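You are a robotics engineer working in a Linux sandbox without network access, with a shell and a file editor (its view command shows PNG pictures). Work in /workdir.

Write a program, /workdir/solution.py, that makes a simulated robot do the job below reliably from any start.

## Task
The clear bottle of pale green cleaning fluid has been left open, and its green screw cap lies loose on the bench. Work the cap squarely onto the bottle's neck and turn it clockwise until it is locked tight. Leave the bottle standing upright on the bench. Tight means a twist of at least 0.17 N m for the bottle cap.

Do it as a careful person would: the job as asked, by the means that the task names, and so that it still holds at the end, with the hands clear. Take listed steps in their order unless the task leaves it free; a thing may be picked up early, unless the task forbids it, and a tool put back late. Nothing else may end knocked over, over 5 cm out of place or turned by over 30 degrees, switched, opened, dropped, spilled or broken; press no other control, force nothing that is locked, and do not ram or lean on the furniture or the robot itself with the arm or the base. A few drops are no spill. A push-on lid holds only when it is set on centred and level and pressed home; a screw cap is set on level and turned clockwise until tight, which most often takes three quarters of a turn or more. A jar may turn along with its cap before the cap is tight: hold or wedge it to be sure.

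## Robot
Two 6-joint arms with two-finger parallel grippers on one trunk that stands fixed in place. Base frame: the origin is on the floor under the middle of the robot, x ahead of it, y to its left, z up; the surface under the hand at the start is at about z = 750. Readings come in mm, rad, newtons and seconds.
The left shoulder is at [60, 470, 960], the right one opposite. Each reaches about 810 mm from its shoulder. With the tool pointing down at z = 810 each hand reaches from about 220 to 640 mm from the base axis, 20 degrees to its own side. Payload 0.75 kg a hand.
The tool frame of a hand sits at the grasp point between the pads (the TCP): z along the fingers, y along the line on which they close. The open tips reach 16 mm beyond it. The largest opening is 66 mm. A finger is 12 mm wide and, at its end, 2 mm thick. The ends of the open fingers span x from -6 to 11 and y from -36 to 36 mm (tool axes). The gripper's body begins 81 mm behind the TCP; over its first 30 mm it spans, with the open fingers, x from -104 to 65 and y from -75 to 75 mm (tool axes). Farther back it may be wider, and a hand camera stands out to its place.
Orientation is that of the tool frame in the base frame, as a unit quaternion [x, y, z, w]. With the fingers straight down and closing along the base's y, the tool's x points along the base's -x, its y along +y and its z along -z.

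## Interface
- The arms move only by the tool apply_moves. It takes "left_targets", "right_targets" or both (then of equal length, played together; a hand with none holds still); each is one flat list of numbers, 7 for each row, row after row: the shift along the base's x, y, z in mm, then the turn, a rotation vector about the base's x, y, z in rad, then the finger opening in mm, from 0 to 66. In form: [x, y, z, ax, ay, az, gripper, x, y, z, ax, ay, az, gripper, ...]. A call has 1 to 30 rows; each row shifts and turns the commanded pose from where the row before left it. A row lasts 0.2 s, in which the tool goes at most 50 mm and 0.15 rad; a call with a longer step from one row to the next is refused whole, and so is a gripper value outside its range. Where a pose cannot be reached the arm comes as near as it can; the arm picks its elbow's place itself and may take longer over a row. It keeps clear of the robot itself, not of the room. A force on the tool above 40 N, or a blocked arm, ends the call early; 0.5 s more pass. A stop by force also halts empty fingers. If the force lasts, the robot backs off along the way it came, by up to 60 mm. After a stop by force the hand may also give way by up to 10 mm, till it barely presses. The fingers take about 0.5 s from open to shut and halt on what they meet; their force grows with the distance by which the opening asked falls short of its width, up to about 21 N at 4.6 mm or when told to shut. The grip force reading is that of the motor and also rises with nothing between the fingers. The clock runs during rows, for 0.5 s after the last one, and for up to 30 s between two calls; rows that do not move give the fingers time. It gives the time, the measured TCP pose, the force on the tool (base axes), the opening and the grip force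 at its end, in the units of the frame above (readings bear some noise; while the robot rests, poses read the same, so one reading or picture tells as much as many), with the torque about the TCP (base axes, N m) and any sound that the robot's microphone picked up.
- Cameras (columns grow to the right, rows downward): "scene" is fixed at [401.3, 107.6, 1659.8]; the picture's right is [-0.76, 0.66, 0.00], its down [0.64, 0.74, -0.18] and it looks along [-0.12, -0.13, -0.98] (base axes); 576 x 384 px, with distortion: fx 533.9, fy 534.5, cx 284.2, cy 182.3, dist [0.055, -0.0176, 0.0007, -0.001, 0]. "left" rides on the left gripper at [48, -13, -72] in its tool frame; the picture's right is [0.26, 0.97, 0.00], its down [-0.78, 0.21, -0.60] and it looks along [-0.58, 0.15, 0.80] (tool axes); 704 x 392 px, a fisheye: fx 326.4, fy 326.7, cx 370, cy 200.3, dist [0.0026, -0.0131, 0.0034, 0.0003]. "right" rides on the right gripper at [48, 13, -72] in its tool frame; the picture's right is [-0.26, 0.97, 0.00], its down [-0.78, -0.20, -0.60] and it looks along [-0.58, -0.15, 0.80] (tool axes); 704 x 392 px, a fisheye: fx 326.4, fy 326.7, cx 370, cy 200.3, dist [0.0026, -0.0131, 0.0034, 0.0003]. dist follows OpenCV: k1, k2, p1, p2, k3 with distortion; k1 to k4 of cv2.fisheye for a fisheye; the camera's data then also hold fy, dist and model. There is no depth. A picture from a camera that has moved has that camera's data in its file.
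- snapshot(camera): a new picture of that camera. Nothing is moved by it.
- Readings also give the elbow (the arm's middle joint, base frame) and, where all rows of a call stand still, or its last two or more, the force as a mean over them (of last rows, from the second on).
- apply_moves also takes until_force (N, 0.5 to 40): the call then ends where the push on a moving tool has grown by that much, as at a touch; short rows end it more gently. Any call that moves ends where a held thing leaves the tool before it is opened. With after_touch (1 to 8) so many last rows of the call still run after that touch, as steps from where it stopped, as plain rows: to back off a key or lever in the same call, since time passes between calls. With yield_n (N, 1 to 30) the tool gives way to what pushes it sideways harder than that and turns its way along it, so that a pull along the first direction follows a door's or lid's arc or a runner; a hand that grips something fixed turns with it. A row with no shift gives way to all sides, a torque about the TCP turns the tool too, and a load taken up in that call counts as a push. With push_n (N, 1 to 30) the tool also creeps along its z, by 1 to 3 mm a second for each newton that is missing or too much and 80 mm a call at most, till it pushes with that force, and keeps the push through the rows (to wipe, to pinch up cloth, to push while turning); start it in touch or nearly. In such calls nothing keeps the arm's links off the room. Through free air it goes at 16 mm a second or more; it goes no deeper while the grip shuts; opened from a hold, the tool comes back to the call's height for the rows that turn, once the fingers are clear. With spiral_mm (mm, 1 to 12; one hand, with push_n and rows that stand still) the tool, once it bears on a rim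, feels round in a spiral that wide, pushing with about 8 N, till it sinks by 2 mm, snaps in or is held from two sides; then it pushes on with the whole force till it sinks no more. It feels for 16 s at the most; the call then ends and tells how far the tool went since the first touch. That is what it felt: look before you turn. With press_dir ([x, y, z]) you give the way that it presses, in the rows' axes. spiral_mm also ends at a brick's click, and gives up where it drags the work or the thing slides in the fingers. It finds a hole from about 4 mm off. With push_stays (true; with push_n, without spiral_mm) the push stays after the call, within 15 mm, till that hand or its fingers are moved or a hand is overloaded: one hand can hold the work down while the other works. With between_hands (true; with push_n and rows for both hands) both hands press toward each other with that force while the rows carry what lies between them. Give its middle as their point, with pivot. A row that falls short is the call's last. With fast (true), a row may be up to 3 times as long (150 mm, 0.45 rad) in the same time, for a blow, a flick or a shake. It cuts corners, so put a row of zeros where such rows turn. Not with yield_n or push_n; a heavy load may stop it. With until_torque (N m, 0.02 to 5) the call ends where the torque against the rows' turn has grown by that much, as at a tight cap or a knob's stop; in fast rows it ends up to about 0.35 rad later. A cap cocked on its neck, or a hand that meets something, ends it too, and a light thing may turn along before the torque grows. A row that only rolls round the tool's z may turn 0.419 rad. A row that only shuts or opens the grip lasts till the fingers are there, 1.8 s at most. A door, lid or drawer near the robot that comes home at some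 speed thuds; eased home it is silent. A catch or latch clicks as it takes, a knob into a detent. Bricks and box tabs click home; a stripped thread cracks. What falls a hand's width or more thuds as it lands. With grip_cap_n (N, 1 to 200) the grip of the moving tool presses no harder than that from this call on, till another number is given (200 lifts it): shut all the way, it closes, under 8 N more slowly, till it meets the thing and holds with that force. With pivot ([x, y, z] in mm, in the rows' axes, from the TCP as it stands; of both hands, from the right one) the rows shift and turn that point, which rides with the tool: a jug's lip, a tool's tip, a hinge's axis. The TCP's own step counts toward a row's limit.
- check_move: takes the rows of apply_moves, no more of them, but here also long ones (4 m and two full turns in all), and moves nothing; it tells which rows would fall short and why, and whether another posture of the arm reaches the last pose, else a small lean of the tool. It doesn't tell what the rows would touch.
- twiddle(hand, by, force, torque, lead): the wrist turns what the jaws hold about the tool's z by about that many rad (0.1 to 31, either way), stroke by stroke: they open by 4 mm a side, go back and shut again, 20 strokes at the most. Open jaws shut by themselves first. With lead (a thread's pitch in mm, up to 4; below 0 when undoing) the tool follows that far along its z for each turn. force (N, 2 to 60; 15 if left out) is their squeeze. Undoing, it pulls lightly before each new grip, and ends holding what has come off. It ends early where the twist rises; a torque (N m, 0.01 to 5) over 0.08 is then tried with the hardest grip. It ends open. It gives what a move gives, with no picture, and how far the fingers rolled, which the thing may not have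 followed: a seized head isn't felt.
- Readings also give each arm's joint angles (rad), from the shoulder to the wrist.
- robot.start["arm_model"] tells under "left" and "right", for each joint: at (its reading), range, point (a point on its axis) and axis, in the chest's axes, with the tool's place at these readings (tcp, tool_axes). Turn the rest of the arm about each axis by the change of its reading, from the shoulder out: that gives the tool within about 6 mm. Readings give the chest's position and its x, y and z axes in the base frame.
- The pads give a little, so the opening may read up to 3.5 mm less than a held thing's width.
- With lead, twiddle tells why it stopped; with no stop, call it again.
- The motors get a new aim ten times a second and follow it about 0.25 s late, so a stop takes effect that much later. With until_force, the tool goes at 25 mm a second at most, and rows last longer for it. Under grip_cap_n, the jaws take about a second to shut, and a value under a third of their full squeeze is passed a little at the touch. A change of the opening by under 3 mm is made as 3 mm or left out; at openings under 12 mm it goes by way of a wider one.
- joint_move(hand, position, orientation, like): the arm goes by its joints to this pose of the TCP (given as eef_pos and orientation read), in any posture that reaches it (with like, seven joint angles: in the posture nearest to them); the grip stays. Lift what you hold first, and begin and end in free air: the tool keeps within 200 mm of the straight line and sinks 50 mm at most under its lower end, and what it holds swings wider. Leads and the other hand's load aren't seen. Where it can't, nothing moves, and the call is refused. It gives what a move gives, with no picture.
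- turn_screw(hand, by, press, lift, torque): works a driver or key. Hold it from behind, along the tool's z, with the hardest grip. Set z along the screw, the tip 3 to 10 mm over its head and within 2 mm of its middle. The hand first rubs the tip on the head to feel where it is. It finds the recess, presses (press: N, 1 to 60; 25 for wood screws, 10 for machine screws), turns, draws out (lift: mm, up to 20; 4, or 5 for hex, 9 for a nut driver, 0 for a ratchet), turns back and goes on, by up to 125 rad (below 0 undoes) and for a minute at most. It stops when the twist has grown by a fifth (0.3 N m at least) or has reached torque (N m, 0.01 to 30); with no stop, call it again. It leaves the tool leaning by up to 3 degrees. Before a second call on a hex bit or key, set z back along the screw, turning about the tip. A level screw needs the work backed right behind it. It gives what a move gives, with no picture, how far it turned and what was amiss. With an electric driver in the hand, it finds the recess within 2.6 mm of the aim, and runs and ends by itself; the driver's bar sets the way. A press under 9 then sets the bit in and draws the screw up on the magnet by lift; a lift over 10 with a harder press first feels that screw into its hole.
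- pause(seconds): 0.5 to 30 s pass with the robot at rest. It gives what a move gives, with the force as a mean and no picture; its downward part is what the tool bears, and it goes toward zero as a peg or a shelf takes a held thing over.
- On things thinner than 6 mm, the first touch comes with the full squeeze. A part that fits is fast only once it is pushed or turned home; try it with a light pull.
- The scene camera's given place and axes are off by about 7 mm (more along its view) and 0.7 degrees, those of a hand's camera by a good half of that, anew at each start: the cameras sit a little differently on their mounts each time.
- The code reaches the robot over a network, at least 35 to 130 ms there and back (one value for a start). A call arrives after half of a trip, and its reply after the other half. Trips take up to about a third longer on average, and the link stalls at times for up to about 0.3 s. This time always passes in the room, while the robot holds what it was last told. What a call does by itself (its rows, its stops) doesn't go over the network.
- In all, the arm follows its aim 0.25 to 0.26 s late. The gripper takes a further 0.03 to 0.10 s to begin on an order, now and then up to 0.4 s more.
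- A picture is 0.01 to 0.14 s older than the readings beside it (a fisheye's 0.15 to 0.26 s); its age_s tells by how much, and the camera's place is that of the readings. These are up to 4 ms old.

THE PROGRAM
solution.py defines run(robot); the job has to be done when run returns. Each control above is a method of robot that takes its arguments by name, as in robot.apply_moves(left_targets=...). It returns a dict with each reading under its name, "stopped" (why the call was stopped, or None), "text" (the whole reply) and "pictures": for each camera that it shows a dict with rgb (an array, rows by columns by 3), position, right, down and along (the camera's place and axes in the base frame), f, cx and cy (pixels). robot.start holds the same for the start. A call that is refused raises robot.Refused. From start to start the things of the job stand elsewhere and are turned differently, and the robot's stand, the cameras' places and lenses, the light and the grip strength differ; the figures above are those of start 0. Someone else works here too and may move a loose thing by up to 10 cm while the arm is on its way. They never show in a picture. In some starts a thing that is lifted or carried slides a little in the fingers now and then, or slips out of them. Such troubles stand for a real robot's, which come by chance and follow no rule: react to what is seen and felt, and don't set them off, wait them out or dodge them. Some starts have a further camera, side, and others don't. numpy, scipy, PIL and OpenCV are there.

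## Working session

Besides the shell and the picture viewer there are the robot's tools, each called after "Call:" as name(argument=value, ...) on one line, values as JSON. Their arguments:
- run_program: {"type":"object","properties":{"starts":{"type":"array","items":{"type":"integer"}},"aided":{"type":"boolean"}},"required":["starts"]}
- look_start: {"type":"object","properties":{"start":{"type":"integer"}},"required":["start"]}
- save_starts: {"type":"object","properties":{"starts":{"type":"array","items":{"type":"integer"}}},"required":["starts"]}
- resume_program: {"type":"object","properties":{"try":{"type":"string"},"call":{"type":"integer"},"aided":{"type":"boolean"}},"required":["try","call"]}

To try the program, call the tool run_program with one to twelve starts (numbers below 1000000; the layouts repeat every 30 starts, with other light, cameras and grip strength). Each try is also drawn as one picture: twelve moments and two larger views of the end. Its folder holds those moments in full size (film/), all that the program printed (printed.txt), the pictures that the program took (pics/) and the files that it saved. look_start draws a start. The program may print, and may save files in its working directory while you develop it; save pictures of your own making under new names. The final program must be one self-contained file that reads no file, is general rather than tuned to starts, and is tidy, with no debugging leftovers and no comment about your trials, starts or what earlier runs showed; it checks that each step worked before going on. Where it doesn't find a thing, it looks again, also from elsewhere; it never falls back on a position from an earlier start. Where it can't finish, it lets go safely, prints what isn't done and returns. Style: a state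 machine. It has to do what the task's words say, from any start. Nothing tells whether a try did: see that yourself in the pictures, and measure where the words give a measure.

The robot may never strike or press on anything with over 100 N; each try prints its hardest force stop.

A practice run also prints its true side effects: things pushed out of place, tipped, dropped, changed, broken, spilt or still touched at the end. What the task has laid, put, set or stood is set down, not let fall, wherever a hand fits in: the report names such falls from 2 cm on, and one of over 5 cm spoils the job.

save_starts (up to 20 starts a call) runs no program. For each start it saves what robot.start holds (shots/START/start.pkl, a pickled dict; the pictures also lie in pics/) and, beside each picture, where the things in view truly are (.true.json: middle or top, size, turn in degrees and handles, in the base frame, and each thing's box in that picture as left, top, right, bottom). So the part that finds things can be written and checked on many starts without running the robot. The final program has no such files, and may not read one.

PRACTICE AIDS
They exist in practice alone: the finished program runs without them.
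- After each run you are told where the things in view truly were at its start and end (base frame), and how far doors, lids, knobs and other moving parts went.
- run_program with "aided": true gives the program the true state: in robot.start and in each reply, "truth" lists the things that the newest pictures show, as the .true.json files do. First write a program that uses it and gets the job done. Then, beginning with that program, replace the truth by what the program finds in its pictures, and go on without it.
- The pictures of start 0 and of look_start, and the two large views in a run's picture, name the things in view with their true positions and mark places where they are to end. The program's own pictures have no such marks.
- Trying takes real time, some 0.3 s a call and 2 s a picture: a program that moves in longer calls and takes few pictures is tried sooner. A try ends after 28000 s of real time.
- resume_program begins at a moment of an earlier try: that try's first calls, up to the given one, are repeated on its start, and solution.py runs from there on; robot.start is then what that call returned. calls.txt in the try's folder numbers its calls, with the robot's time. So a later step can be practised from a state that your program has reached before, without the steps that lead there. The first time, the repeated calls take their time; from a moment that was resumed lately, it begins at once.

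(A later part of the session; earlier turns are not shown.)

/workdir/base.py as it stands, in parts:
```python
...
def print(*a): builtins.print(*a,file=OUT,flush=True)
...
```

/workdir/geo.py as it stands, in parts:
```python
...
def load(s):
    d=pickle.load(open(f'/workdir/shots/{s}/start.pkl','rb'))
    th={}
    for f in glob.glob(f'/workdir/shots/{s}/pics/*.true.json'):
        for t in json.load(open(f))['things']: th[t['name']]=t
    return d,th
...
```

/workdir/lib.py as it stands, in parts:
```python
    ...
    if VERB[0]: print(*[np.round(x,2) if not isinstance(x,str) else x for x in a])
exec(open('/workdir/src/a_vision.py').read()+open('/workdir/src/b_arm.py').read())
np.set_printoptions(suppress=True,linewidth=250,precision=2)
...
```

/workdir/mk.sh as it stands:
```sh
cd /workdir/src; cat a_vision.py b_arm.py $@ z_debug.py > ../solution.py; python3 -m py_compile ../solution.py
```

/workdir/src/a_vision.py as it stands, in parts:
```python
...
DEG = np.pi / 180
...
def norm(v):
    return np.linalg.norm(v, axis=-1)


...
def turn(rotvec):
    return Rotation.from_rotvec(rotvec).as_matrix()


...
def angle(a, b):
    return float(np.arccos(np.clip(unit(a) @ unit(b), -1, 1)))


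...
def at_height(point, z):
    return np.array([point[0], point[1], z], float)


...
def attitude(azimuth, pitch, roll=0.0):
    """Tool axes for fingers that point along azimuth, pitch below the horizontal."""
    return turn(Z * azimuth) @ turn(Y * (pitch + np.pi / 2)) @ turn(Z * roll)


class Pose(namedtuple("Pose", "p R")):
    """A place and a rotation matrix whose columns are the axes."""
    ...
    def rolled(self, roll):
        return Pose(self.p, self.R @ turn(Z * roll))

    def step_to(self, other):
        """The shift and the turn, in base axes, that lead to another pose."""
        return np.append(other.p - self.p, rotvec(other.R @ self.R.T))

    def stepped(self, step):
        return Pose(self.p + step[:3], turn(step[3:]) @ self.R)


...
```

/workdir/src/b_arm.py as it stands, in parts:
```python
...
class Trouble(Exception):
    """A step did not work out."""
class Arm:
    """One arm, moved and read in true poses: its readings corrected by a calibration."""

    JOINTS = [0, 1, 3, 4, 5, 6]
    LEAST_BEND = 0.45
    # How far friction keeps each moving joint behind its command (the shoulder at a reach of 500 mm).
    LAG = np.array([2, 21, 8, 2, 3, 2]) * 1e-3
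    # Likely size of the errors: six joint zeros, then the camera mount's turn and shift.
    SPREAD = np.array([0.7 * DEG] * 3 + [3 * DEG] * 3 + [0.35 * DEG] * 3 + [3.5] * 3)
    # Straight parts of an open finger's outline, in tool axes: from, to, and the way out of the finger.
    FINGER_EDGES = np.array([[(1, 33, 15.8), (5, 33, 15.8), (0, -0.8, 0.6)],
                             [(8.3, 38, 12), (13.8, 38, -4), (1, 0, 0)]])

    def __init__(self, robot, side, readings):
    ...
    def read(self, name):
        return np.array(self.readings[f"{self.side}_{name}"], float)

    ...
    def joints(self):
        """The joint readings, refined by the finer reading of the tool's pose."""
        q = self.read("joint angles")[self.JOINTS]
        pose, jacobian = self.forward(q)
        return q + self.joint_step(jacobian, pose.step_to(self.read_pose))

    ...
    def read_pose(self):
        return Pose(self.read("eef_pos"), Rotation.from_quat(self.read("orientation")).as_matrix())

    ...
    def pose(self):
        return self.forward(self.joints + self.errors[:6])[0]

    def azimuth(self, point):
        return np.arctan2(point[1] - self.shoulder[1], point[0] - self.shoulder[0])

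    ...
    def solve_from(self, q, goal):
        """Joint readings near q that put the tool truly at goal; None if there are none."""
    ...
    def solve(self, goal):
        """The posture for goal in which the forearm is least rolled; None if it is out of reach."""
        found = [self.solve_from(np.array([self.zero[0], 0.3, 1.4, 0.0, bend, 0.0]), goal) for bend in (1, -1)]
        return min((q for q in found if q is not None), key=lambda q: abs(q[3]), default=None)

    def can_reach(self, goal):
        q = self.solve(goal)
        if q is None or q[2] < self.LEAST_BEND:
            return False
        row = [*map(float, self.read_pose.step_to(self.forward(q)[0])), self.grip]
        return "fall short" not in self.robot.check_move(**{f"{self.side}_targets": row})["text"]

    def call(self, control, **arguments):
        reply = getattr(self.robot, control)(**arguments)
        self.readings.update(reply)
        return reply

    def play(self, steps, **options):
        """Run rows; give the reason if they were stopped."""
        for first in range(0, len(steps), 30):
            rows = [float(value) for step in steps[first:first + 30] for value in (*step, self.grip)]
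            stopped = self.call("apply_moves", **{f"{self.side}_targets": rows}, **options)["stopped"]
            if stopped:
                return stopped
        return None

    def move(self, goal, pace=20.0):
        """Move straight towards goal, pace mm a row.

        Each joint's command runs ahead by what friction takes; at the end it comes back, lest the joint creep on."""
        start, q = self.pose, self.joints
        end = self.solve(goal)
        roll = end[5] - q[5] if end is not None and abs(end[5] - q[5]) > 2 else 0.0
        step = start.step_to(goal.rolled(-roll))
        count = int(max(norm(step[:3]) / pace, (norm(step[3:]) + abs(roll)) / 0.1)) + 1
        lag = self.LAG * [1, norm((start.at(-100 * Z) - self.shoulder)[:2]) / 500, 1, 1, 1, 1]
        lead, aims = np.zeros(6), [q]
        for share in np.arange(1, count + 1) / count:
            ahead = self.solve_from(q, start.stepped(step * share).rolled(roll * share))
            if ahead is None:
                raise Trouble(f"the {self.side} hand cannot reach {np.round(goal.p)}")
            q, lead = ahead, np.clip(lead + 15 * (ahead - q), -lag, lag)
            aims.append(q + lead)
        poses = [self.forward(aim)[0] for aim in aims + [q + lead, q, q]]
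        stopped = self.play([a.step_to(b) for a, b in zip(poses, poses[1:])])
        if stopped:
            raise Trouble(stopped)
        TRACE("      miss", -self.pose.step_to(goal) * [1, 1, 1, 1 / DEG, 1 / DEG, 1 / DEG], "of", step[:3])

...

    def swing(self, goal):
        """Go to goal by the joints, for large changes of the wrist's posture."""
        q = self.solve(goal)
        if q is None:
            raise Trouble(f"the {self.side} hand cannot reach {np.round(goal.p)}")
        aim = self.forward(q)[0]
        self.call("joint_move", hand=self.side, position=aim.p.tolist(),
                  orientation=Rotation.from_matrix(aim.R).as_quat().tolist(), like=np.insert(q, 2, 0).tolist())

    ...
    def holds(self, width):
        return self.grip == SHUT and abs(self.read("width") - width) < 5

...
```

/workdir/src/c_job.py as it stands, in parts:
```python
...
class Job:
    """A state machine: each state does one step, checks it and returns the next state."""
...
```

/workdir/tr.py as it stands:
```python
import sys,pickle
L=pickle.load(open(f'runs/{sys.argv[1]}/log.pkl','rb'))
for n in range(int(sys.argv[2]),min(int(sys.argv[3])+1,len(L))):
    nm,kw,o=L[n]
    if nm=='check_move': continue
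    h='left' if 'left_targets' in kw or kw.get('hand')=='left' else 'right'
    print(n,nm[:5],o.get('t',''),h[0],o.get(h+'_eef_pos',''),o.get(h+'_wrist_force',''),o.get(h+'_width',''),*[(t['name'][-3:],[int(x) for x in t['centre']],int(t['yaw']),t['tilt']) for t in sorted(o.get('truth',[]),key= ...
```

```bash
cd /workdir && python3 st.py '017*'
```

```text
017_start17 c1770/0.20 c1458/0.22 |FB |GB 0.71/0.90 |PC att90,0 ih(2.0 -0.2 10.1 -1°) |CB 0 0 1 0 0 0 0 |SB |GB 0.80/0.67 |FN ih(1.8 -0.4 10.4 -1°) 1.00/0.97 1.00/1.00 |SC ih(3.5 0.0 9.2 5°) o(-0.1 0.3 30.5) o(-0.0 0.1 16.6) |CS 1.00/0.71 |SCr free0.04 max0.53 turned284 grip32 |LG 1.00/0.83 final [0.3 2.74 16.36]
017_start18 c1541/0.20 c1547/0.21 |FB |GB 0.79/0.57 |PC att90,40 ih(0.4 0.3 8.7 -1°) |CB 15 |SB |GB 0.78/0.65 |CB 16 |SB |GB 0.77/0.64 |CB 0 0 11 |SB |GB 0.81/0.65 |CB 0 0 15 |SB |GB 0.80/0.61 |CB 0 1 |SB |GB 0.81/0.68 |FN ih(0.5 0.0 8.9 0°) 0.87/0.83 1.00/0.92 |SC ih(1.5 0.1 8.5 4°) o(-0.6 -0.3 31.3) o(-0.7 -0.5 16.6) |CS 0.99/0.64 |SCr free0.07 max0.64 turned275 grip27 |LG 1.00/0.74 final [0.15 0.3 14.44]
017_start19 c2084/0.20 c1814/0.17 |FB |GB 0.70/0.99 |PC att90,0 ih(0.9 -0.6 9.3 -0°) |CB 0 0 0 0 0 -1 0 |SB |GB 0.78/0.68 |FN ih(0.8 -0.4 9.5 -0°) 0.77/0.74 1.00/1.00 |SC ih(1.6 -0.5 8.8 3°) o(0.1 -0.1 30.5) o(-0.6 -0.9 17.4) |CS 1.00/0.64 |SCr free0.04 max0.71 turned271 grip32 |LG 1.00/0.78 final [0.35 1.98 16.24]
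017_start20 c1391/0.17 c2083/0.23 |FB |GB 0.77/0.76 |PC att66,0 ih(2.4 -0.0 10.1 -23°) |CB 9 |SB |GB 0.79/0.81 |CB 0 0 0 0 -1 0 -1 |SB |GB 0.78/0.72 |FN ih(2.6 -0.1 9.2 -20°) 1.00/0.76 1.00/0.97 |SC ih(2.6 0.1 9.0 -21°) o(0.5 -0.4 31.3) o(0.4 -1.0 17.5) |CS 1.00/0.64 |SCr free-0.01 max0.45 turned276 grip32 |LG 1.00/0.71 final [-0.23 -0.93 14.75]
017_start21 c2046/0.18 c2090/0.20 |FB |GB 0.74/0.50 !!the left hand cannot reach [338. 172. 821.] |WL |FB |GB 0.72/0.54 !!the left hand cannot reach [340. 190. 821.] |WL |FB |GB 0.71/0.53 !!the left hand cannot reach [339. 189. 822.] |WL |FB |GB 0.73/0.56 !!the left hand cannot reach [340. 189. 822.]
017_start22 c1766/0.19 c1886/0.23 |FB |GB 0.71/0.62 |PC att90,0 ih(0.8 0.1 9.1 0°) |CB 1 0 1 1 1 |SB |GB 0.78/0.56 |FN ih(0.4 0.1 9.2 1°) 0.81/0.79 1.00/1.00 |SC ih(0.6 0.2 8.8 1°) o(0.4 -0.6 30.7) o(0.6 -0.2 17.1) |CS 1.00/0.64 |SCr free0.04 max0.84 turned284 grip30 |LG 1.00/0.75 final [2.04 0.67 14.25]
017_start23 c1313/0.21 c995/0.21 |FB |GB 0.76/0.96 |PC att66,0 ih(2.9 0.3 9.4 -23°) |CB -1 -1 -1 -1 0 -1 0 -1 |SB |GB 0.81/0.72 |FN ih(2.9 0.2 9.3 -23°) 1.00/0.81 1.00/0.99 |SC ih(2.8 0.4 9.7 -23°) o(-0.3 0.8 31.2) o(0.3 0.5 16.9) |CS 1.00/0.58 |SCr free0.02 max0.56 turned271 grip31 |LG 1.00/0.72 final [-1.41 -0.93 14.37]
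017_start24 c1748/0.19 c1870/0.21 |FB |GB 0.80/0.54 |PC att48,0 ih(3.2 -0.2 10.1 -38°) !!the right hand does not get to [ 400. -240.  790.] |WR !!the right hand does not get to [ 420. -126.  821.] |WR |CB 0 0 0 0 |SB |GB 0.84/0.47 |FN ih(3.2 -0.5 9.9 -37°) 0.86/0.86 1.00/0.82 |SC ih(3.3 0.1 9.8 -37°) o(-0.1 0.3 30.5) o(-0.3 -0.6 16.1) |CS 1.00/0.64 |SCr free0.01 max0.56 turned288 grip33 |LG 1.00/0.78 final [-2.39 1.22 15.41]
017_start25 c1559/0.21 c1489/0.20 |FB |GB 0.77/0.65 |PC att78,0 ih(0.2 -0.5 8.7 -12°) |CB 0 -1 7 |SB |GB 0.80/0.54 |CB 1 0 10 |SB |GB 0.77/0.60 |CB 0 1 |SB |GB 0.75/0.69 |FN ih(1.7 -0.3 10.1 -9°) 1.00/0.88 1.00/0.96 |SC ih(2.2 -0.1 9.4 -9°) o(0.8 0.1 31.5) o(1.1 0.5 24.2) SPIRAL o(0.3 1.2 15.1) |CS 1.00/0.69 |SCr free0.06 max0.48 turned273 grip28 |LG 1.00/0.81 final [-0.78 1.05 14.93]
017_start26 c1491/0.20 c2064/0.21 |FB |GB 0.76/0.86 |PC att90,80 ih(0.7 0.6 9.5 1°) |CB 0 0 0 0 0 0 |SB |GB 0.77/0.56 |FN ih(0.8 -0.1 10.7 1°) 1.00/0.94 1.00/1.00 |SC ih(2.0 0.3 9.4 6°) o(0.1 -0.5 30.8) o(0.5 0.8 15.6) |CS 1.00/0.68 |SCr free0.07 max0.49 turned289 grip31 |LG 1.00/0.79 final [-0.43 1.8 14.79]
017_start27 c1479/0.21 c1768/0.20 |FB |GB 0.70/0.97 |PC att90,0 ih(1.6 0.5 9.3 1°) |CB 0 0 0 0 0 0 0 |SB |GB 0.74/0.72 |FN ih(1.4 0.4 9.9 0°) 1.00/0.93 1.00/1.00 |SC ih(1.7 0.7 9.3 3°) o(0.3 0.5 33.5) o(0.7 1.0 17.4) |CS 1.00/0.64 |SCr free0.06 max0.44 turned317 grip18 !!the cap does not get tight |WR |CS 1.00/0.78 |SCr free19.90 max0.45 turned331 grip20 |LG 1.00/0.79 final [-0.79 -1.34 15.13]
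017_start28 c1608/0.18 c2049/0.20 |FB |GB 0.77/0.68 |PC att90,0 ih(1.1 0.3 11.4 -0°) |CB 1 0 0 0 0 |SB |GB 0.81/0.65 |FN ih(0.7 0.5 11.2 -0°) 1.00/0.94 1.00/0.99 |SC ih(2.4 1.1 9.8 5°) o(0.3 -0.3 32.3) o(0.2 -0.1 17.1) |CS 1.00/0.62 |SCr free0.06 max0.55 turned272 grip33 |LG 1.00/0.74 final [-0.85 3.09 15.1]
```

```bash
cd /workdir && python3 - <<'E'
import pickle,numpy as np
L=pickle.load(open('runs/017_start21/log.pkl','rb'))
print(L[0][2]['arm_model']['left'])
for n,(nm,kw,o) in enumerate(L[:100]):
    if n>40 and nm not in('pause',):
        fan=[t for t in o.get('truth',[]) if 'fan head' in t['name']]
        print(n,nm[:6],o.get('t'),o.get('left_eef_pos'),o.get('left_joint angles'),o.get('left_wrist_force'),o.get('left_elbow'),[t.get('angle',t['centre']) for t in fan],[l[:150] for l in o['text'].split('\n') if not l.startswith(('t:','left_','right_','chest','left joints allow','right joints allow'))][:1] if nm!='snapshot' else '')
E
```

```text
{'at': [0.67823, 0.01257, 0.0, 1.43955, 0.00157, 1.69943, 0.67684], 'range': [[-3.05433, 3.05433], [-1.81514, 1.22173], [0.0, 0.0], [0.03491, 3.10669], [-3.05433, 3.05433], [-1.8326, 2.19911], [-3.05433, 3.05433]], 'point': [[60.0, 470.0, -48.1], [60.0, 470.0, 0.0], [60.0, 470.0, 0.0], [109.3, 430.3, 299.2], [263.9, 305.7, 322.9], [341.2, 243.4, 334.8], [340.3, 243.9, 230.0]], 'axis': [[0.0, 0.0, -1.0], [0.6274, 0.7787, 0.0], [0.0, 0.0, 0.0], [0.6274, 0.7787, 0.0], [-0.7732, 0.623, -0.1184], [0.6276, 0.7786, -0.0015], [0.0086, -0.005, 1.0]], 'slides': [False, False, False, False, False, False, False], 'tcp': [339.6, 244.4, 135.0], 'tool_axes': [[-1.0, 0.0007, 0.0078], [0.0008, 1.0, 0.005], [-0.0078, 0.005, -1.0]]}
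42 snapsh None None None None None [[497.0, 489.0, 1157.0]] 
44 snapsh None None None None None [[497.0, 489.0, 1157.0]] 
45 apply_ 64.7 [305.6, 182.4, 1003.8] [0.852, -0.101, 0.0, 1.904, 0.026, 1.049, -0.035] [2.2, -4.1, 0.3] [79.0, 448.0, 1264.0] [[497.0, 489.0, 1157.0]] []
47 snapsh None None None None None [[497.0, 489.0, 1157.0]] 
48 check_ None None None None None [[497.0, 489.0, 1157.0]] ['every row is in reach']
49 check_ None None None None None [[497.0, 489.0, 1157.0]] ["left hand would fall short: row 1 (row 1: the arm would meet the robot's body; short by 3.0 mm and 0.017 rad; no clear posture reaches the last pose f"]
50 check_ None None None None None [[497.0, 489.0, 1157.0]] ['left hand would fall short: row 1 (row 1: joint 6 at its end (1 is at the shoulder); short by 10.0 mm and 0.052 rad; another posture of the arm reache']
51 check_ None None None None None [[497.0, 489.0, 1157.0]] ['every row is in reach']
52 check_ None None None None None [[497.0, 489.0, 1157.0]] ['left hand would fall short: row 1 (row 1: joint 6 at its end (1 is at the shoulder); short by 7.0 mm and 0.035 rad; another posture of the arm reaches']
53 check_ None None None None None [[497.0, 489.0, 1157.0]] ['every row is in reach']
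54 check_ None None None None None [[497.0, 489.0, 1157.0]] ['every row is in reach']
55 joint_ 69.6 [349.4, 221.0, 1008.4] [0.194, 0.04, 0.0, 2.218, 1.426, 1.271, -2.26] [2.2, -2.1, 5.7] [129.8, 456.0, 1257.1] [[497.0, 489.0, 1157.0]] []
56 snapsh None None None None None [[497.0, 489.0, 1157.0]] 
57 check_ None None None None None [[497.0, 489.0, 1157.0]] ['left hand would fall short: row 1 (row 1: joint 6 at its end (1 is at the shoulder); short by 49.0 mm and 0.209 rad; another posture of the arm reache']
58 check_ None None None None None [[497.0, 489.0, 1157.0]] ['left hand would fall short: row 1 (row 1: joint 6 at its end (1 is at the shoulder); short by 20.0 mm and 0.052 rad; another posture of the arm reache']
59 check_ None None None None None [[497.0, 489.0, 1157.0]] ['every row is in reach']
60 check_ None None None None None [[497.0, 489.0, 1157.0]] ['left hand would fall short: row 1 (row 1: joint 6 at its end (1 is at the shoulder); short by 16.0 mm and 0.017 rad; another posture of the arm reache']
61 check_ None None None None None [[497.0, 489.0, 1157.0]] ['every row is in reach']
62 check_ None None None None None [[497.0, 489.0, 1157.0]] ['every row is in reach']
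63 apply_ 77.4 [348.6, 218.6, 895.4] [0.201, 0.37, 0.0, 2.285, 1.56, 1.243, -2.655] [1.7, 1.4, 5.9] [220.9, 437.1, 1218.1] [] []
64 apply_ 82.8 [348.7, 216.3, 819.8] [0.208, 0.632, 0.0, 2.246, 1.649, 1.246, -2.897] [-0.3, 1.1, -1.4] [280.1, 423.9, 1167.1] [] []
65 apply_ 89.5 [348.8, 217.4, 820.6] [0.206, 0.625, 0.0, 2.25, 1.649, 1.241, -2.89] [10.1, -2.4, -13.8] [279.0, 424.0, 1169.1] [] []
66 apply_ 96.2 [351.2, 217.2, 823.9] [0.206, 0.611, 0.0, 2.248, 1.644, 1.232, -2.885] [-2.7, 1.7, -11.6] [276.0, 425.0, 1172.0] [] []
67 apply_ 98.0 [351.7, 217.1, 824.2] [0.206, 0.611, 0.0, 2.246, 1.644, 1.232, -2.885] [5.4, -0.9, -6.9] [276.0, 425.0, 1172.0] [] []
69 snapsh None None None None None [] 
70 apply_ 106.2 [350.7, 202.9, 825.5] [0.251, 0.611, 0.0, 2.234, 1.677, 1.223, -2.873] [-8.7, 3.8, 6.5] [274.1, 414.9, 1172.0] [] []
71 apply_ 112.9 [351.2, 187.7, 826.5] [0.297, 0.614, 0.0, 2.217, 1.717, 1.21, -2.868] [-10.1, 5.2, 8.3] [272.1, 405.0, 1171.0] [] []
72 apply_ 114.7 [351.3, 186.3, 826.9] [0.3, 0.614, 0.0, 2.215, 1.723, 1.208, -2.869] [-2.7, 1.3, 3.3] [272.0, 404.0, 1171.0] [] []
73 apply_ 121.5 [349.9, 186.7, 822.6] [0.3, 0.628, 0.0, 2.217, 1.728, 1.213, -2.875] [1.9, -0.5, 5.5] [274.2, 404.1, 1168.1] [] []
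74 apply_ 128.1 [349.0, 187.2, 819.1] [0.3, 0.637, 0.0, 2.22, 1.735, 1.213, -2.882] [4.6, -0.8, 1.3] [276.0, 403.1, 1165.9] [] []
75 apply_ 130.0 [348.7, 187.5, 819.0] [0.3, 0.637, 0.0, 2.22, 1.733, 1.211, -2.878] [0.7, -0.4, -4.4] [276.0, 403.1, 1165.9] [] []
76 apply_ 136.7 [346.3, 188.0, 820.4] [0.298, 0.63, 0.0, 2.222, 1.717, 1.213, -2.868] [2.8, -2.2, -11.5] [275.0, 403.8, 1167.3] [] []
77 apply_ 143.3 [348.1, 187.8, 823.7] [0.298, 0.621, 0.0, 2.224, 1.723, 1.213, -2.876] [7.3, -2.1, -12.5] [273.1, 403.8, 1169.0] [] []
78 apply_ 145.2 [348.0, 187.6, 823.9] [0.298, 0.621, 0.0, 2.224, 1.723, 1.213, -2.876] [-1.6, 1.1, -3.3] [273.1, 403.8, 1169.0] [] []
79 apply_ 146.6 [348.2, 187.5, 824.0] [0.3, 0.621, 0.0, 2.224, 1.723, 1.213, -2.876] [-1.1, 2.0, -3.9] [273.1, 403.8, 1169.0] [] []
80 apply_ 150.7 [354.5, 251.5, 823.8] [0.091, 0.614, 0.0, 2.248, 1.529, 1.272, -2.897] [-0.8, -1.7, -2.5] [280.9, 450.0, 1170.9] [] []
81 apply_ 153.9 [354.9, 251.3, 1002.2] [0.089, 0.066, 0.0, 2.218, 1.374, 1.356, -2.286] [3.3, -1.7, -9.7] [138.8, 463.2, 1255.0] [[498.0, 491.0, 1157.0]] ['the left wrist leant on something, up to 8 N']
82 joint_ 156.6 [299.4, 195.7, 998.0] [0.841, -0.005, 0.0, 1.787, 0.023, 1.299, 0.145] [0.9, -0.8, -7.4] [99.2, 427.1, 1259.9] [[500.0, 484.0, 1158.0]] ['the left wrist leant on something, up to 9 N']
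84 snapsh None None None None None [[498.0, 487.0, 1158.0]] 
85 apply_ 159.8 [307.1, 180.9, 1011.8] [0.85, -0.113, 0.0, 1.897, 0.031, 1.044, -0.038] [7.9, -9.6, 5.0] [77.2, 451.1, 1265.1] [[498.0, 487.0, 1158.0]] []
87 snapsh None None None None None [[498.0, 487.0, 1158.0]] 
88 check_ None None None None None [[498.0, 487.0, 1158.0]] ['every row is in reach']
89 check_ None None None None None [[498.0, 487.0, 1158.0]] ["left hand would fall short: row 1 (row 1: the arm would meet the robot's body; short by 3.0 mm and 0.017 rad; no clear posture reaches the last pose f"]
90 check_ None None None None None [[498.0, 487.0, 1158.0]] ['left hand would fall short: row 1 (row 1: joint 6 at its end (1 is at the shoulder); short by 10.0 mm and 0.052 rad; another posture of the arm reache']
91 check_ None None None None None [[498.0, 487.0, 1158.0]] ['every row is in reach']
92 check_ None None None None None [[498.0, 487.0, 1158.0]] ['left hand would fall short: row 1 (row 1: joint 6 at its end (1 is at the shoulder); short by 8.0 mm and 0.035 rad; another posture of the arm reaches']
93 check_ None None None None None [[498.0, 487.0, 1158.0]] ['every row is in reach']
94 check_ None None None None None [[498.0, 487.0, 1158.0]] ['every row is in reach']
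95 joint_ 164.7 [349.9, 220.2, 1008.2] [0.195, 0.044, 0.0, 2.213, 1.424, 1.271, -2.258] [0.6, -2.4, 6.5] [130.7, 456.0, 1256.9] [[498.0, 487.0, 1158.0]] []
96 snapsh None None None None None [[498.0, 487.0, 1158.0]] 
97 check_ None None None None None [[498.0, 487.0, 1158.0]] ['left hand would fall short: row 1 (row 1: joint 6 at its end (1 is at the shoulder); short by 50.0 mm and 0.209 rad; another posture of the arm reache']
98 check_ None None None None None [[498.0, 487.0, 1158.0]] ['left hand would fall short: row 1 (row 1: joint 6 at its end (1 is at the shoulder); short by 22.0 mm and 0.052 rad; another posture of the arm reache']
99 check_ None None None None None [[498.0, 487.0, 1158.0]] ['every row is in reach']
```

```bash
cd /workdir && grep -n -B14 -A16 "TROUBLE the right hand does not get to \[ 400" runs/017_start24/out.txt | sed 's/  */ /g' | cut -c1-230; grep -A3 torques runs/017_start27/out.txt | cut -c1-300
```

```text
126- miss [ 0.88 0.19 1.4 0.07 -0.28 -0. ] of [-1.09 -0.27 -1.31]
127-#90 apply r 4r [-0.9 -0.2 -1.4] [-0.1 0.3 0.0] > [421.1 -107.3 769.6] q7 0.04 F [8.8 7.0 -0.4] M [-0.35 0.13 0.12] w 65.9 0.1 t 115.7 
128- miss [ 0.97 -0.05 1.48 0.33 -0.1 0.16] of [-0.88 -0.19 -1.4 ]
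129-#91 apply r 4r [0.0 0.0 0.0] [0.0 0.0 0.0] > [422.5 -109.5 769.6] q7 0.06 F [7.9 3.8 0.8] M [-0.31 0.06 0.11] w 32.4 32.6 t 117.2 
130-#92 apply r 7r [-0.1 0.2 20.0] [0.0 0.0 0.0] > [416.4 -108.8 780.8] q7 0.01 F [0.8 1.8 -5.1] M [0.28 -0.18 -0.03] w 32.4 32.6 t 119.2 
131- miss [-5.94 0.5 -8.78 -0.77 1.03 -0.28] of [ 0. 0. 20.]
132-#93 apply r 5r [6.0 -0.5 8.8] [0.8 -1.0 0.3] > [423.5 -108.4 789.8] q7 0.06 F [8.1 6.7 -3.9] M [-0.29 0.19 0.11] w 32.4 33.3 t 120.7 
133- miss [ 1.09 0.91 0.18 0.31 -0.45 0.15] of [ 5.94 -0.5 8.78]
134-#95 snap right ('bottle', [419.0, 34.0, 839.0], -137.0, 0) ('le cap', [423.0, -101.0, 778.0], -88.0, 1)
135-near cap [ 425.75 -105.26 781.24] [-1.34 -1.08 57.27] 1. 0.99
136-in hand [ 3.21 -0.24 10.07] [-37.56 0.35 -43.27]
137-#96 apply r 11r [-24.9 -127.9 -1.1] [-26.4 33.6 -9.6] > [419.8 -125.6 789.9] q7 0.44 F [2.1 -1.4 -8.3] M [0.3 -0.1 0.04] w 32.4 33.2 t 123.2 
138- ["right hand out of reach, approached as far as the arm can: row 2 (row 2: the arm can't take that pose from this posture; short by 15.0 mm and 0.087 rad)"]
139- miss [ 19.63 113.9 1.05 23.47 -28.64 9.04] of [ -22.46 -131.72 -0.82]
140:TROUBLE the right hand does not get to [ 400. -240. 790.]
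141-===== withdraw_right
142-#97 apply r 9r [0.1 0.1 30.1] [0.0 -0.0 0.0] > [422.4 -124.1 802.8] q7 0.47 F [7.3 5.9 -9.4] M [-0.18 0.11 -0.1] w 32.4 33.2 t 124.2 
143- ["right hand out of reach, approached as far as the arm can: row 2 (row 2: the arm can't take that pose from this posture; short by 10.0 mm and 0.017 rad)"]
144- miss [ 2.65 1.44 -17.09 0.64 -0.88 -0.19] of [ 0. 0. 30.]
145-#98 apply r 6r [-2.5 -1.4 17.2] [-0.6 0.8 0.2] > [423.3 -122.5 806.2] q7 0.5 F [8.3 7.0 -9.7] M [0.21 -0.02 0.0] w 32.4 33.2 t 125. 
146- ["right hand out of reach, approached as far as the arm can: row 1 (row 1: the arm can't take that pose from this posture; short by 17.0 mm and 0.017 rad)"]
147- miss [ 3.59 3.02 -13.66 1.03 -1.24 -0.09] of [-2.65 -1.44 17.09]
148-TROUBLE the right hand does not get to [ 420. -126. 821.]
149-===== withdraw_right
150-#99 apply r 9r [0.1 0.1 30.1] [0.0 -0.0 0.0] > [425.4 -120.8 843.3] q7 -0.11 F [0.4 2.9 -3.7] M [0.06 -0.18 0.04] w 32.4 32.8 t 127.9 
151- miss [ 1.95 1.54 6.98 0.59 -0.42 0.25] of [ 0. 0. 30.]
152-===== take_stock
153-===== carry_bottle
154-#101 snap left ('bottle', [419.0, 34.0, 839.0], -137.0, 0) ('le cap', [426.0, -115.0, 832.0], -90.0, 3)
155-#102 apply l 7r [0.1 0.0 12.0] [0.0 -0.0 0.0] > [416.2 35.2 816.9] q7 0.03 F [2.7 -5.0 -6.0] M [0.15 0.12 0.09] w 62.6 33.1 t 131. 
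156- miss [ -2. 1.48 -10.24 0.69 0.63 -0.25] of [ 0. 0. 12.]
torques [ 0.02 -0.02  0.09  0.06  0.06  0.05  0.09  0.07  0.07  0.03  0.05  0.06  0.09  0.03  0.06  0.19  0.26  0.3   0.32  0.37  0.35  0.44  0.27  0.32  0.32  0.42  0.38  0.28  0.29] turned 316.78 grip 18.4
TROUBLE the cap does not get tight
===== withdraw_right
#188 apply r 4r [0.0 0.0 0.0] [0.0 0.0 0.0] > [371.2 -74.3 933.0] q7 2.73 F [-4.2 -4.0 -2.0] M [0.39 -0.2 0.01] w 48.3 0.1 t 261.9 
--
torques [0.45] turned 331.43 grip 19.9
===== let_go
#200 apply r 4r [0.0 0.0 0.0] [0.0 0.0 0.0] > [372.9 -76.7 936.6] q7 -2.53 F [9.3 9.3 5.0] M [-0.17 0.21 0.02] w 47.9 0.1 t 290. 
#201 apply r 10r [0.5 0.7 55.7] [0.0 0.0 0.3] > [372.0 -76.0 991.4] q7 -2.53 F [-10.8 -15.0 -9.5] M [0.33 -0.2 0.02] w 47.9 0. t 292.6 
```

```bash
cd /workdir && cat > src/e7.py <<'E'
def run(robot):
    job=Job(robot);left=job.left
    def P(d,az,z,pitch,off,back=0):
        p=at_height(left.shoulder+d*turn(Z*az*DEG)@X,z);a=(az+off)*DEG
        return Pose(p-back*turn(Z*a)@X,attitude(a,pitch*DEG))
    left.swing(P(400,-62,900,17,0))
    for pitch in (17,25,33):
        for off in (0,15,30,45,-15):
            s=''
            for d in range(300,461,10):
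                g=P(d,-47,818,pitch,off,70)
                q=left.solve_from(np.array([left.zero[0],.3,1.4,0,-1,0]),g)
                if q is None: s+='n';continue
                t=robot.check_move(left_targets=[*map(float,left.read_pose.step_to(g)),66.])['text']
                s+='.' if 'fall short' not in t else 'B' if 'body' in t else 'J' if 'its end' in t else '?'
            q=left.solve_from(np.array([left.zero[0],.3,1.4,0,-1,0]),P(400,-47,826,pitch,off,70));q2=left.solve_from(np.array([left.zero[0],.3,1.4,0,-1,0]),P(400,-47,1000,pitch,off,70))
            print(pitch,off,s,None if q is None else np.round(q,2),None if q2 is None else np.round(q2,2))
E
sh mk.sh c_job.py e7.py; for r in 016_start12 016_start14 016_start15 016_start9 017_start25; do grep -m1 "joint l" runs/$r/out.txt | cut -c1-80; done; python3 - <<'E'
import pickle
L=pickle.load(open('/workdir/runs/017_start21/log.pkl','rb'))
for t in L[0][2]['truth']:
    if 'fan' in t['name']: print(t)
E
```

```text
#52 joint l  > [311.5 243.8 985.7] q7 0.94 F [9.1 -5.5 -1.3] M [0.29 -0.1 0.44] 
#50 joint l  > [289.8 192.5 992.5] q7 0.08 F [6.8 -12.2 -4.0] M [0.2 0.29 0.06] 
#50 joint l  > [298.6 218.8 998.1] q7 0.02 F [10.3 -10.8 -2.2] M [0.32 0.32 0.09
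#50 joint l  > [304.2 188.7 999.7] q7 0.04 F [8.2 -9.8 -2.8] M [0.37 0.27 -0.03]
#50 joint l  > [300.2 182.6 988.9] q7 -0.01 F [8.4 -9.7 -3.9] M [0.28 0.3 0.01] 
{'name': 'fan rotor', 'centre': [497.0, 459.0, 1156.0], 'moves': 'turns', 'axis': [0.0, -1.0, 0.0], 'pivot': [497.0, 523.0, 1157.0], 'now': -0.2, 'shut_open': [0.0, 360.0]}
{'name': 'tilting fan head', 'centre': [497.0, 489.0, 1157.0], 'handles': [[495.0, 458.0, 1291.0]], 'moves': 'turns', 'axis': [-1.0, 0.0, -0.01], 'pivot': [497.0, 524.0, 1117.0], 'now': -0.0, 'shut_open': [0.0, 30.0]}
{'name': 'table fan', 'centre': [501.0, 524.0, 935.0], 'size': [235.0, 232.0, 366.0], 'yaw': -90.0, 'tilt': 1, 'foot_top_z': [750.0, 1120.0]}
```

Call:
run_program(starts=[7], aided=true)

```text
start 7: the program ran to its end; ended at 30 s after 248 calls; force stops 0; side effects: none; picture: runs/018_start7/film.png
truly, at the start (base frame, mm): cleaning fluid bottle middle [462.0, 208.0, 839.0], turned -75.0 degrees; bottle cap middle [470.0, 0.0, 758.0], turned -90.0 degrees; fan rotor middle [597.0, 460.0, 1156.0], turned to -0.2 degrees (shut 0.0, open 360.0); tilting fan head middle [597.0, 489.0, 1157.0], turned to -0.0 degrees (shut 0.0, open 30.0); fan dial middle [566.0, 531.0, 951.0], turned to 0.0 degrees (shut 0.0, open 120.0); speaker module middle [692.0, -27.0, 789.0], turned -88.0 degrees; table fan middle [601.0, 524.0, 935.0], turned -90.0 degrees
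truly, at the end (base frame, mm): cleaning fluid bottle middle [462.0, 208.0, 839.0], turned -75.0 degrees; bottle cap middle [470.0, 0.0, 758.0], turned -90.0 degrees; speaker module middle [692.0, -27.0, 789.0], turned -88.0 degrees
truly, parts that move: fan rotor turns from 0 (shut) to 360 (open) degrees: -0.2 at the start, -0.2 to -0.2 on the way, -0.2 at the end; tilting fan head turns from 0 (shut) to 30 (open) degrees: -0 at the start, -0 to -0 on the way, -0 at the end; fan dial turns from 0 (shut) to 120 (open) degrees: 0 at the start, 0 to 0 on the way, 0 at the end
17 0 nnnnnnBBBBBBB.... [ 0.82  0.6   2.81 -0.   -1.54 -0.  ] [ 0.82 -0.49  2.77 -0.   -0.41 -0.  ]
17 15 BBBBBBBBBBBBBBB.. [ 1.25  0.57  2.74  0.66 -1.4   0.11] [ 1.25 -0.39  2.7   1.14 -0.73 -0.78]
17 30 BBBBBBBBBBBBBBBB. [ 1.46  0.55  2.56  1.18 -1.26 -0.03] [ 1.46 -0.19  2.53  1.52 -1.08 -0.86]
17 45 BBBBBBBBBBBBBBBBB [ 1.53  0.59  2.33  1.56 -1.26 -0.24] [ 1.53  0.01  2.3   1.74 -1.32 -0.87]
17 -15 BBBBBBBBB........ [ 0.39  0.57  2.74 -0.67 -1.4  -0.11] [ 0.39 -0.39  2.7  -1.14 -0.73  0.78]
25 0 nnBBBBBBBB....... [ 0.82  0.42  2.81 -0.   -1.23 -0.  ] [ 0.82 -0.54  2.69 -0.   -0.14  0.  ]
25 15 BBBBBBBBBBBB..... [ 1.21  0.42  2.74  0.65 -1.15  0.01] [ 1.21 -0.44  2.63  1.45 -0.59 -1.11]
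25 30 BBBBBBBBBBBBBBB.. [ 1.42  0.43  2.57  1.19 -1.08 -0.14] [ 1.42 -0.25  2.47  1.69 -0.97 -1.06]
25 45 BBBBBBBBBBBBBBBBB [ 1.49  0.49  2.34  1.6  -1.12 -0.34] [ 1.49 -0.05  2.26  1.87 -1.23 -1.01]
25 -15 BBBBBBB.......... [ 0.43  0.42  2.74 -0.65 -1.15 -0.01] [ 0.43 -0.44  2.63 -1.45 -0.59  1.11]
33 0 BBBBBBBB......... [ 0.82  0.27  2.79 -0.   -0.91 -0.  ] [ 0.82 -0.54  2.59  0.    0.09 -0.  ]
33 15 BBBBBBBBBBBB..... [ 1.17  0.28  2.72  0.67 -0.88 -0.1 ] [ 1.17 -0.46  2.54  1.86 -0.52 -1.54]
33 30 BBBBBBBBBBBBBBB.. [ 1.37  0.33  2.56  1.24 -0.89 -0.29] [ 1.37 -0.29  2.41  1.91 -0.89 -1.3 ]
33 45 BBBBBBBBBBBBBBBB. [ 1.45  0.4   2.35  1.67 -0.98 -0.47] [ 1.45 -0.1   2.21  2.02 -1.16 -1.17]
33 -15 BBBBB............ [ 0.47  0.28  2.72 -0.67 -0.88  0.1 ] [ 0.47 -0.46  2.54 -1.86 -0.52  1.53]
```

```bash
cd /workdir && python3 - <<'E'
import pickle,numpy as np
for r in ('017_start27','016_start12','017_start18','017_start17'):
    L=pickle.load(open(f'runs/{r}/log.pkl','rb'))
    for h in('left','right'):
        print(r,h,' '.join('%.0f'%o[h+'_grasp_force'] for nm,kw,o in L if h+'_targets' in kw and nm=='apply_moves' and kw[h+'_targets'][6]==0))
E
python3 tr.py 017_start27 156 200 | cut -c1-150 | awk 'NR<4||NR>14'
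```

```text
017_start27 left 21 21 21 21 21 21 21 21 21 22 21 21 21 21 21
017_start27 right 21 21 20 21 21 21 21 21 21 21 22 21 20 21 21 21 21 21 21 21 21 21 21 22 21 21 21 21 20 21 21 21 21 21 21 21 21 20 21 20 20 20 19 19 19 18 21 20
016_start12 left 24 24 24 25 24 24 24 24 24 24 24 24 24 24 24 24
016_start12 right 24 24 24 24 24 24 24 24 24 24 24 24 24 24 24 24 24 24 24 24 24 24 24 24 24 24 24 24 25 24 24 24 24 24 24 24 24 24 24
017_start18 left 27 27 27 27 27 27 27 27 27 27 27 26 25 25 24 27 27 27 27 27 27 26 27 27 27 27 27 26 27 27 27 27 27 27 26 27 27
017_start18 right 28 27 27 27 26 27 27 27 27 27 27 27 26 27 26 27 27 27 27 27 27 28 27 27 27 26 27 28 27 27 26 27 27
017_start17 left 33 33 33 33 33 33 33 33 33 33 33 32 33 33 33
017_start17 right 33 33 33 33 33 33 33 33 33 33 33 33 33 33 33 33 33 33 32 33 33 33 33 33 33 33 33 33 33 34 33 33 33 33 33 33 32
156 apply 211.0 r [371.1, -77.2, 937.1] [-11.7, -13.7, -5.4] 47.6 ('cap', [367, -71, 927], -87, 0) ('tle', [367, -71, 839], -46, 0)
157 apply 212.3 r [371.1, -77.1, 936.0] [-12.7, -15.3, -5.7] 47.6 ('cap', [367, -71, 927], -87, 0) ('tle', [367, -71, 839], -46, 0)
158 apply 213.9 r [371.3, -77.0, 936.3] [-9.0, -10.0, -0.4] 32.6 ('cap', [367, -70, 927], -87, 0) ('tle', [367, -71, 839], -46, 0)
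170 apply 235.4 r [372.2, -76.9, 934.2] [-0.6, 0.4, 2.1] 32.6 ('cap', [369, -70, 925], 74, 1) ('tle', [368, -70, 839], -46, 1)
171 apply 237.2 r [372.6, -76.5, 933.9] [5.6, 6.5, 6.5] 32.6 ('cap', [370, -70, 924], 57, 1) ('tle', [369, -70, 839], -46, 1)
172 apply 239.0 r [372.5, -76.5, 933.7] [2.0, 3.3, 3.1] 32.6 ('cap', [369, -70, 924], 40, 0) ('tle', [369, -70, 839], -46, 0)
173 apply 240.8 r [372.2, -76.4, 933.5] [6.6, 7.7, 5.6] 32.6 ('cap', [369, -70, 924], 24, 0) ('tle', [369, -70, 839], -46, 0)
174 apply 242.5 r [372.0, -76.4, 933.4] [-1.9, -3.4, 0.9] 32.6 ('cap', [369, -70, 924], 8, 0) ('tle', [368, -70, 839], -46, 0)
175 apply 243.9 r [371.9, -76.4, 933.3] [5.4, 6.7, 5.7] 32.6 ('cap', [369, -70, 924], 4, 0) ('tle', [368, -70, 839], -46, 0)
176 apply 245.3 r [371.6, -76.4, 933.2] [0.3, 0.1, 1.8] 32.6 ('cap', [368, -70, 924], 0, 0) ('tle', [368, -70, 839], -46, 0)
177 apply 246.6 r [371.7, -76.2, 933.2] [-1.9, -3.0, 0.8] 32.6 ('cap', [368, -70, 924], -3, 0) ('tle', [368, -70, 839], -46, 0)
178 apply 248.0 r [371.6, -76.1, 933.1] [4.8, 4.5, 4.6] 32.6 ('cap', [368, -70, 924], -7, 0) ('tle', [368, -70, 839], -46, 0)
179 apply 249.4 r [371.6, -76.1, 933.1] [1.1, 0.4, 1.1] 32.6 ('cap', [368, -70, 924], -11, 0) ('tle', [368, -70, 839], -46, 0)
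180 apply 250.8 r [371.8, -75.7, 933.0] [3.9, 6.0, 4.8] 32.6 ('cap', [368, -70, 924], -11, 0) ('tle', [368, -70, 839], -46, 0)
181 apply 252.1 r [371.8, -75.4, 932.8] [9.3, 10.8, 6.8] 32.3 ('cap', [368, -70, 924], -11, 0) ('tle', [368, -70, 839], -46, 0)
182 apply 253.5 r [371.6, -75.2, 932.8] [9.0, 10.4, 8.4] 32.1 ('cap', [368, -70, 924], -11, 0) ('tle', [368, -70, 839], -46, 0)
183 apply 254.9 r [370.8, -75.7, 932.9] [-10.0, -11.9, 0.9] 32.0 ('cap', [367, -71, 924], -12, 0) ('tle', [367, -71, 839], -46, 0)
184 apply 256.3 r [370.5, -74.8, 932.7] [3.0, 2.7, 4.0] 32.0 ('cap', [367, -71, 924], -12, 0) ('tle', [367, -71, 839], -46, 0)
185 apply 257.6 r [370.5, -74.3, 932.9] [-2.2, -2.2, 0.6] 32.0 ('cap', [367, -71, 924], -12, 0) ('tle', [367, -71, 839], -46, 0)
186 apply 259.0 r [369.9, -74.1, 933.0] [-9.5, -10.1, 0.8] 31.6 ('cap', [365, -72, 924], -12, 0) ('tle', [365, -72, 839], -46, 0)
187 apply 260.4 r [370.3, -73.4, 932.9] [1.5, 3.4, 0.6] 31.3 ('cap', [365, -72, 924], -12, 0) ('tle', [365, -72, 839], -47, 0)
188 apply 261.9 r [371.2, -74.3, 933.0] [-4.2, -4.0, -2.0] 48.3 ('cap', [366, -72, 924], -12, 0) ('tle', [365, -72, 839], -46, 0)
189 apply 264.3 r [371.5, -73.4, 958.3] [-1.9, -1.1, -0.7] 48.3 ('cap', [366, -72, 924], -12, 0) ('tle', [365, -72, 839], -46, 0)
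190 apply 271.0 r [373.4, -80.4, 973.9] [3.5, 3.3, 5.1] 48.3 ('cap', [366, -72, 924], -12, 0) ('tle', [366, -72, 839], -46, 0)
191 apply 277.3 r [373.0, -78.7, 959.2] [10.6, 12.6, 4.4] 48.3 ('cap', [366, -72, 924], -12, 0) ('tle', [366, -72, 839], -46, 0)
192 apply 278.7 r [369.4, -76.3, 955.2] [8.3, 11.4, 1.9] 48.3 ('cap', [366, -72, 924], -12, 0) ('tle', [366, -72, 839], -46, 0)
193 apply 280.1 r [371.1, -77.2, 957.1] [12.5, 15.4, 4.8] 48.3 ('cap', [366, -72, 924], -12, 0) ('tle', [366, -72, 839], -46, 0)
194 pause 281.1 r [371.0, -77.3, 957.0] [11.7, 15.1, 4.8] 48.3 ('cap', [366, -72, 924], -12, 0) ('tle', [366, -72, 839], -46, 0)
195 snaps  r    ('cap', [366, -72, 924], -12, 0) ('tle', [366, -72, 839], -46, 0)
196 apply 283.7 r [370.9, -77.9, 937.0] [1.0, -0.7, -0.5] 48.3 ('cap', [366, -72, 924], -12, 0) ('tle', [366, -72, 839], -46, 0)
197 apply 285.1 r [371.1, -77.2, 936.6] [-1.8, -3.3, -2.9] 48.3 ('cap', [366, -72, 924], -12, 0) ('tle', [366, -72, 839], -46, 0)
198 apply 286.6 r [371.1, -77.1, 936.8] [-3.4, -2.5, 0.0] 32.6 ('cap', [366, -72, 924], -12, 0) ('tle', [366, -71, 839], -46, 0)
199 apply 288.4 r [373.5, -77.1, 936.8] [0.5, -1.6, -1.1] 32.0 ('cap', [365, -72, 924], -12, 0) ('tle', [365, -72, 839], -47, 0)
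200 apply 290.0 r [372.9, -76.7, 936.6] [9.3, 9.3, 5.0] 47.9 ('cap', [366, -71, 924], -12, 0) ('tle', [366, -71, 839], -47, 0)
```

```bash
cd /workdir && python3 - <<'E'
import re
p='src/b_arm.py';s=open(p).read()
def rep(a,b):
    global s
    assert a in s,a
    s=s.replace(a,b)
s=re.sub(r'    def can_reach.*?\n\n','',s,flags=re.S,count=1)
rep('    LEAST_BEND = 0.45\n','')
rep('in which the forearm is least rolled','in which forearm and wrist are least rolled')
rep('key=lambda q: abs(q[3]),','key=lambda q: abs(q[3]) + abs(q[5]),')
rep('''        reply = getattr(self.robot, control)(**arguments)
        self.readings.update(reply)
''','''        try:
            reply = getattr(self.robot, control)(**arguments)
        except self.robot.Refused as refusal:
            raise Trouble(str(refusal)) from refusal
        self.readings.update(reply)
''')
rep('''        """Run rows; give the reason if they were stopped."""
''','')
rep('''            if stopped:
                return stopped
        return None
''','''            if stopped:
                raise Trouble(stopped)
''')
a=s.index("        end = self.solve(goal)\n");b=s.index("        lag = self.LAG")
s=s[:a]+'''        sweep = self.azimuth(goal.p) - self.azimuth(start.p)
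        step = start.step_to(Pose(goal.p, turn(-Z * sweep) @ goal.R))
        count = int(max(norm(step[:3]) / pace, (norm(step[3:]) + abs(sweep)) / 0.1)) + 1
'''+s[b:]
rep('''            ahead = self.solve_from(q, start.stepped(step * share).rolled(roll * share))
''','''            p, R = start.stepped(step * share)
            ahead = self.solve_from(q, Pose(p, turn(Z * (self.azimuth(p) - self.azimuth(start.p))) @ R))
''')
rep('''        stopped = self.play([a.step_to(b) for a, b in zip(poses, poses[1:])])
        if stopped:
            raise Trouble(stopped)
''','''        self.play([a.step_to(b) for a, b in zip(poses, poses[1:])])
''')
rep('''    def swing(self, goal):''','''    def wind(self, roll):
        """Roll the wrist to this joint angle."""
        for _ in range(3):
            if abs(roll - self.joints[5]) > 0.2:
                self.move(self.pose.rolled(np.clip(roll - self.joints[5], -2.9, 2.9)))

    def swing(self, goal):''')
rep('''abs(self.read("width") - width) < 5''','''abs(self.read("width") - width) < 4''')
open(p,'w').write(s)
E
grep -h -A1 spiral_mm runs/*/out.txt | cut -c1-420 | sed 's/> \[.* t / t /' | head -20
```

```text
#3 apply r 10r [0.0 0.0 0.0] [0.0 0.0 0.0] push_n=8 spiral_mm=3  t 121.5 stopped in row 10 (right hand): it sank and bears again, or is held from two sides; the commanded pose is now the measured one
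      ['the right tool went since the first touch: [2.1, 0.3, -7.0]', 'stopped in row 10 (right hand): it sank and bears again, or is held from two sides; the commanded pose is now the measured one']
--
#81 apply r 10r [0.0 0.0 0.0] [0.0 0.0 0.0] push_n=6 spiral_mm=4  t 124.4 stopped in row 10 (right hand): it sank and bears again, or is held from two sides; the commanded pose is now the measured one
      ['the right tool went since the first touch: [-1.5, -3.3, -9.1]', 'stopped in row 10 (right hand): it sank and bears again, or is held from two sides; the commanded pose is now the measured one']
--
#188 apply r 10r [0.0 0.0 0.0] [0.0 0.0 0.0] push_n=6 spiral_mm=4  t 256.4 stopped in row 10 (right hand): it sank and bears again, or is held from two sides; the commanded pose is now the measured one
      ['the right tool went since the first touch: [-1.0, 0.6, -9.1]', 'stopped in row 10 (right hand): it sank and bears again, or is held from two sides; the commanded pose is now the measured one']
```

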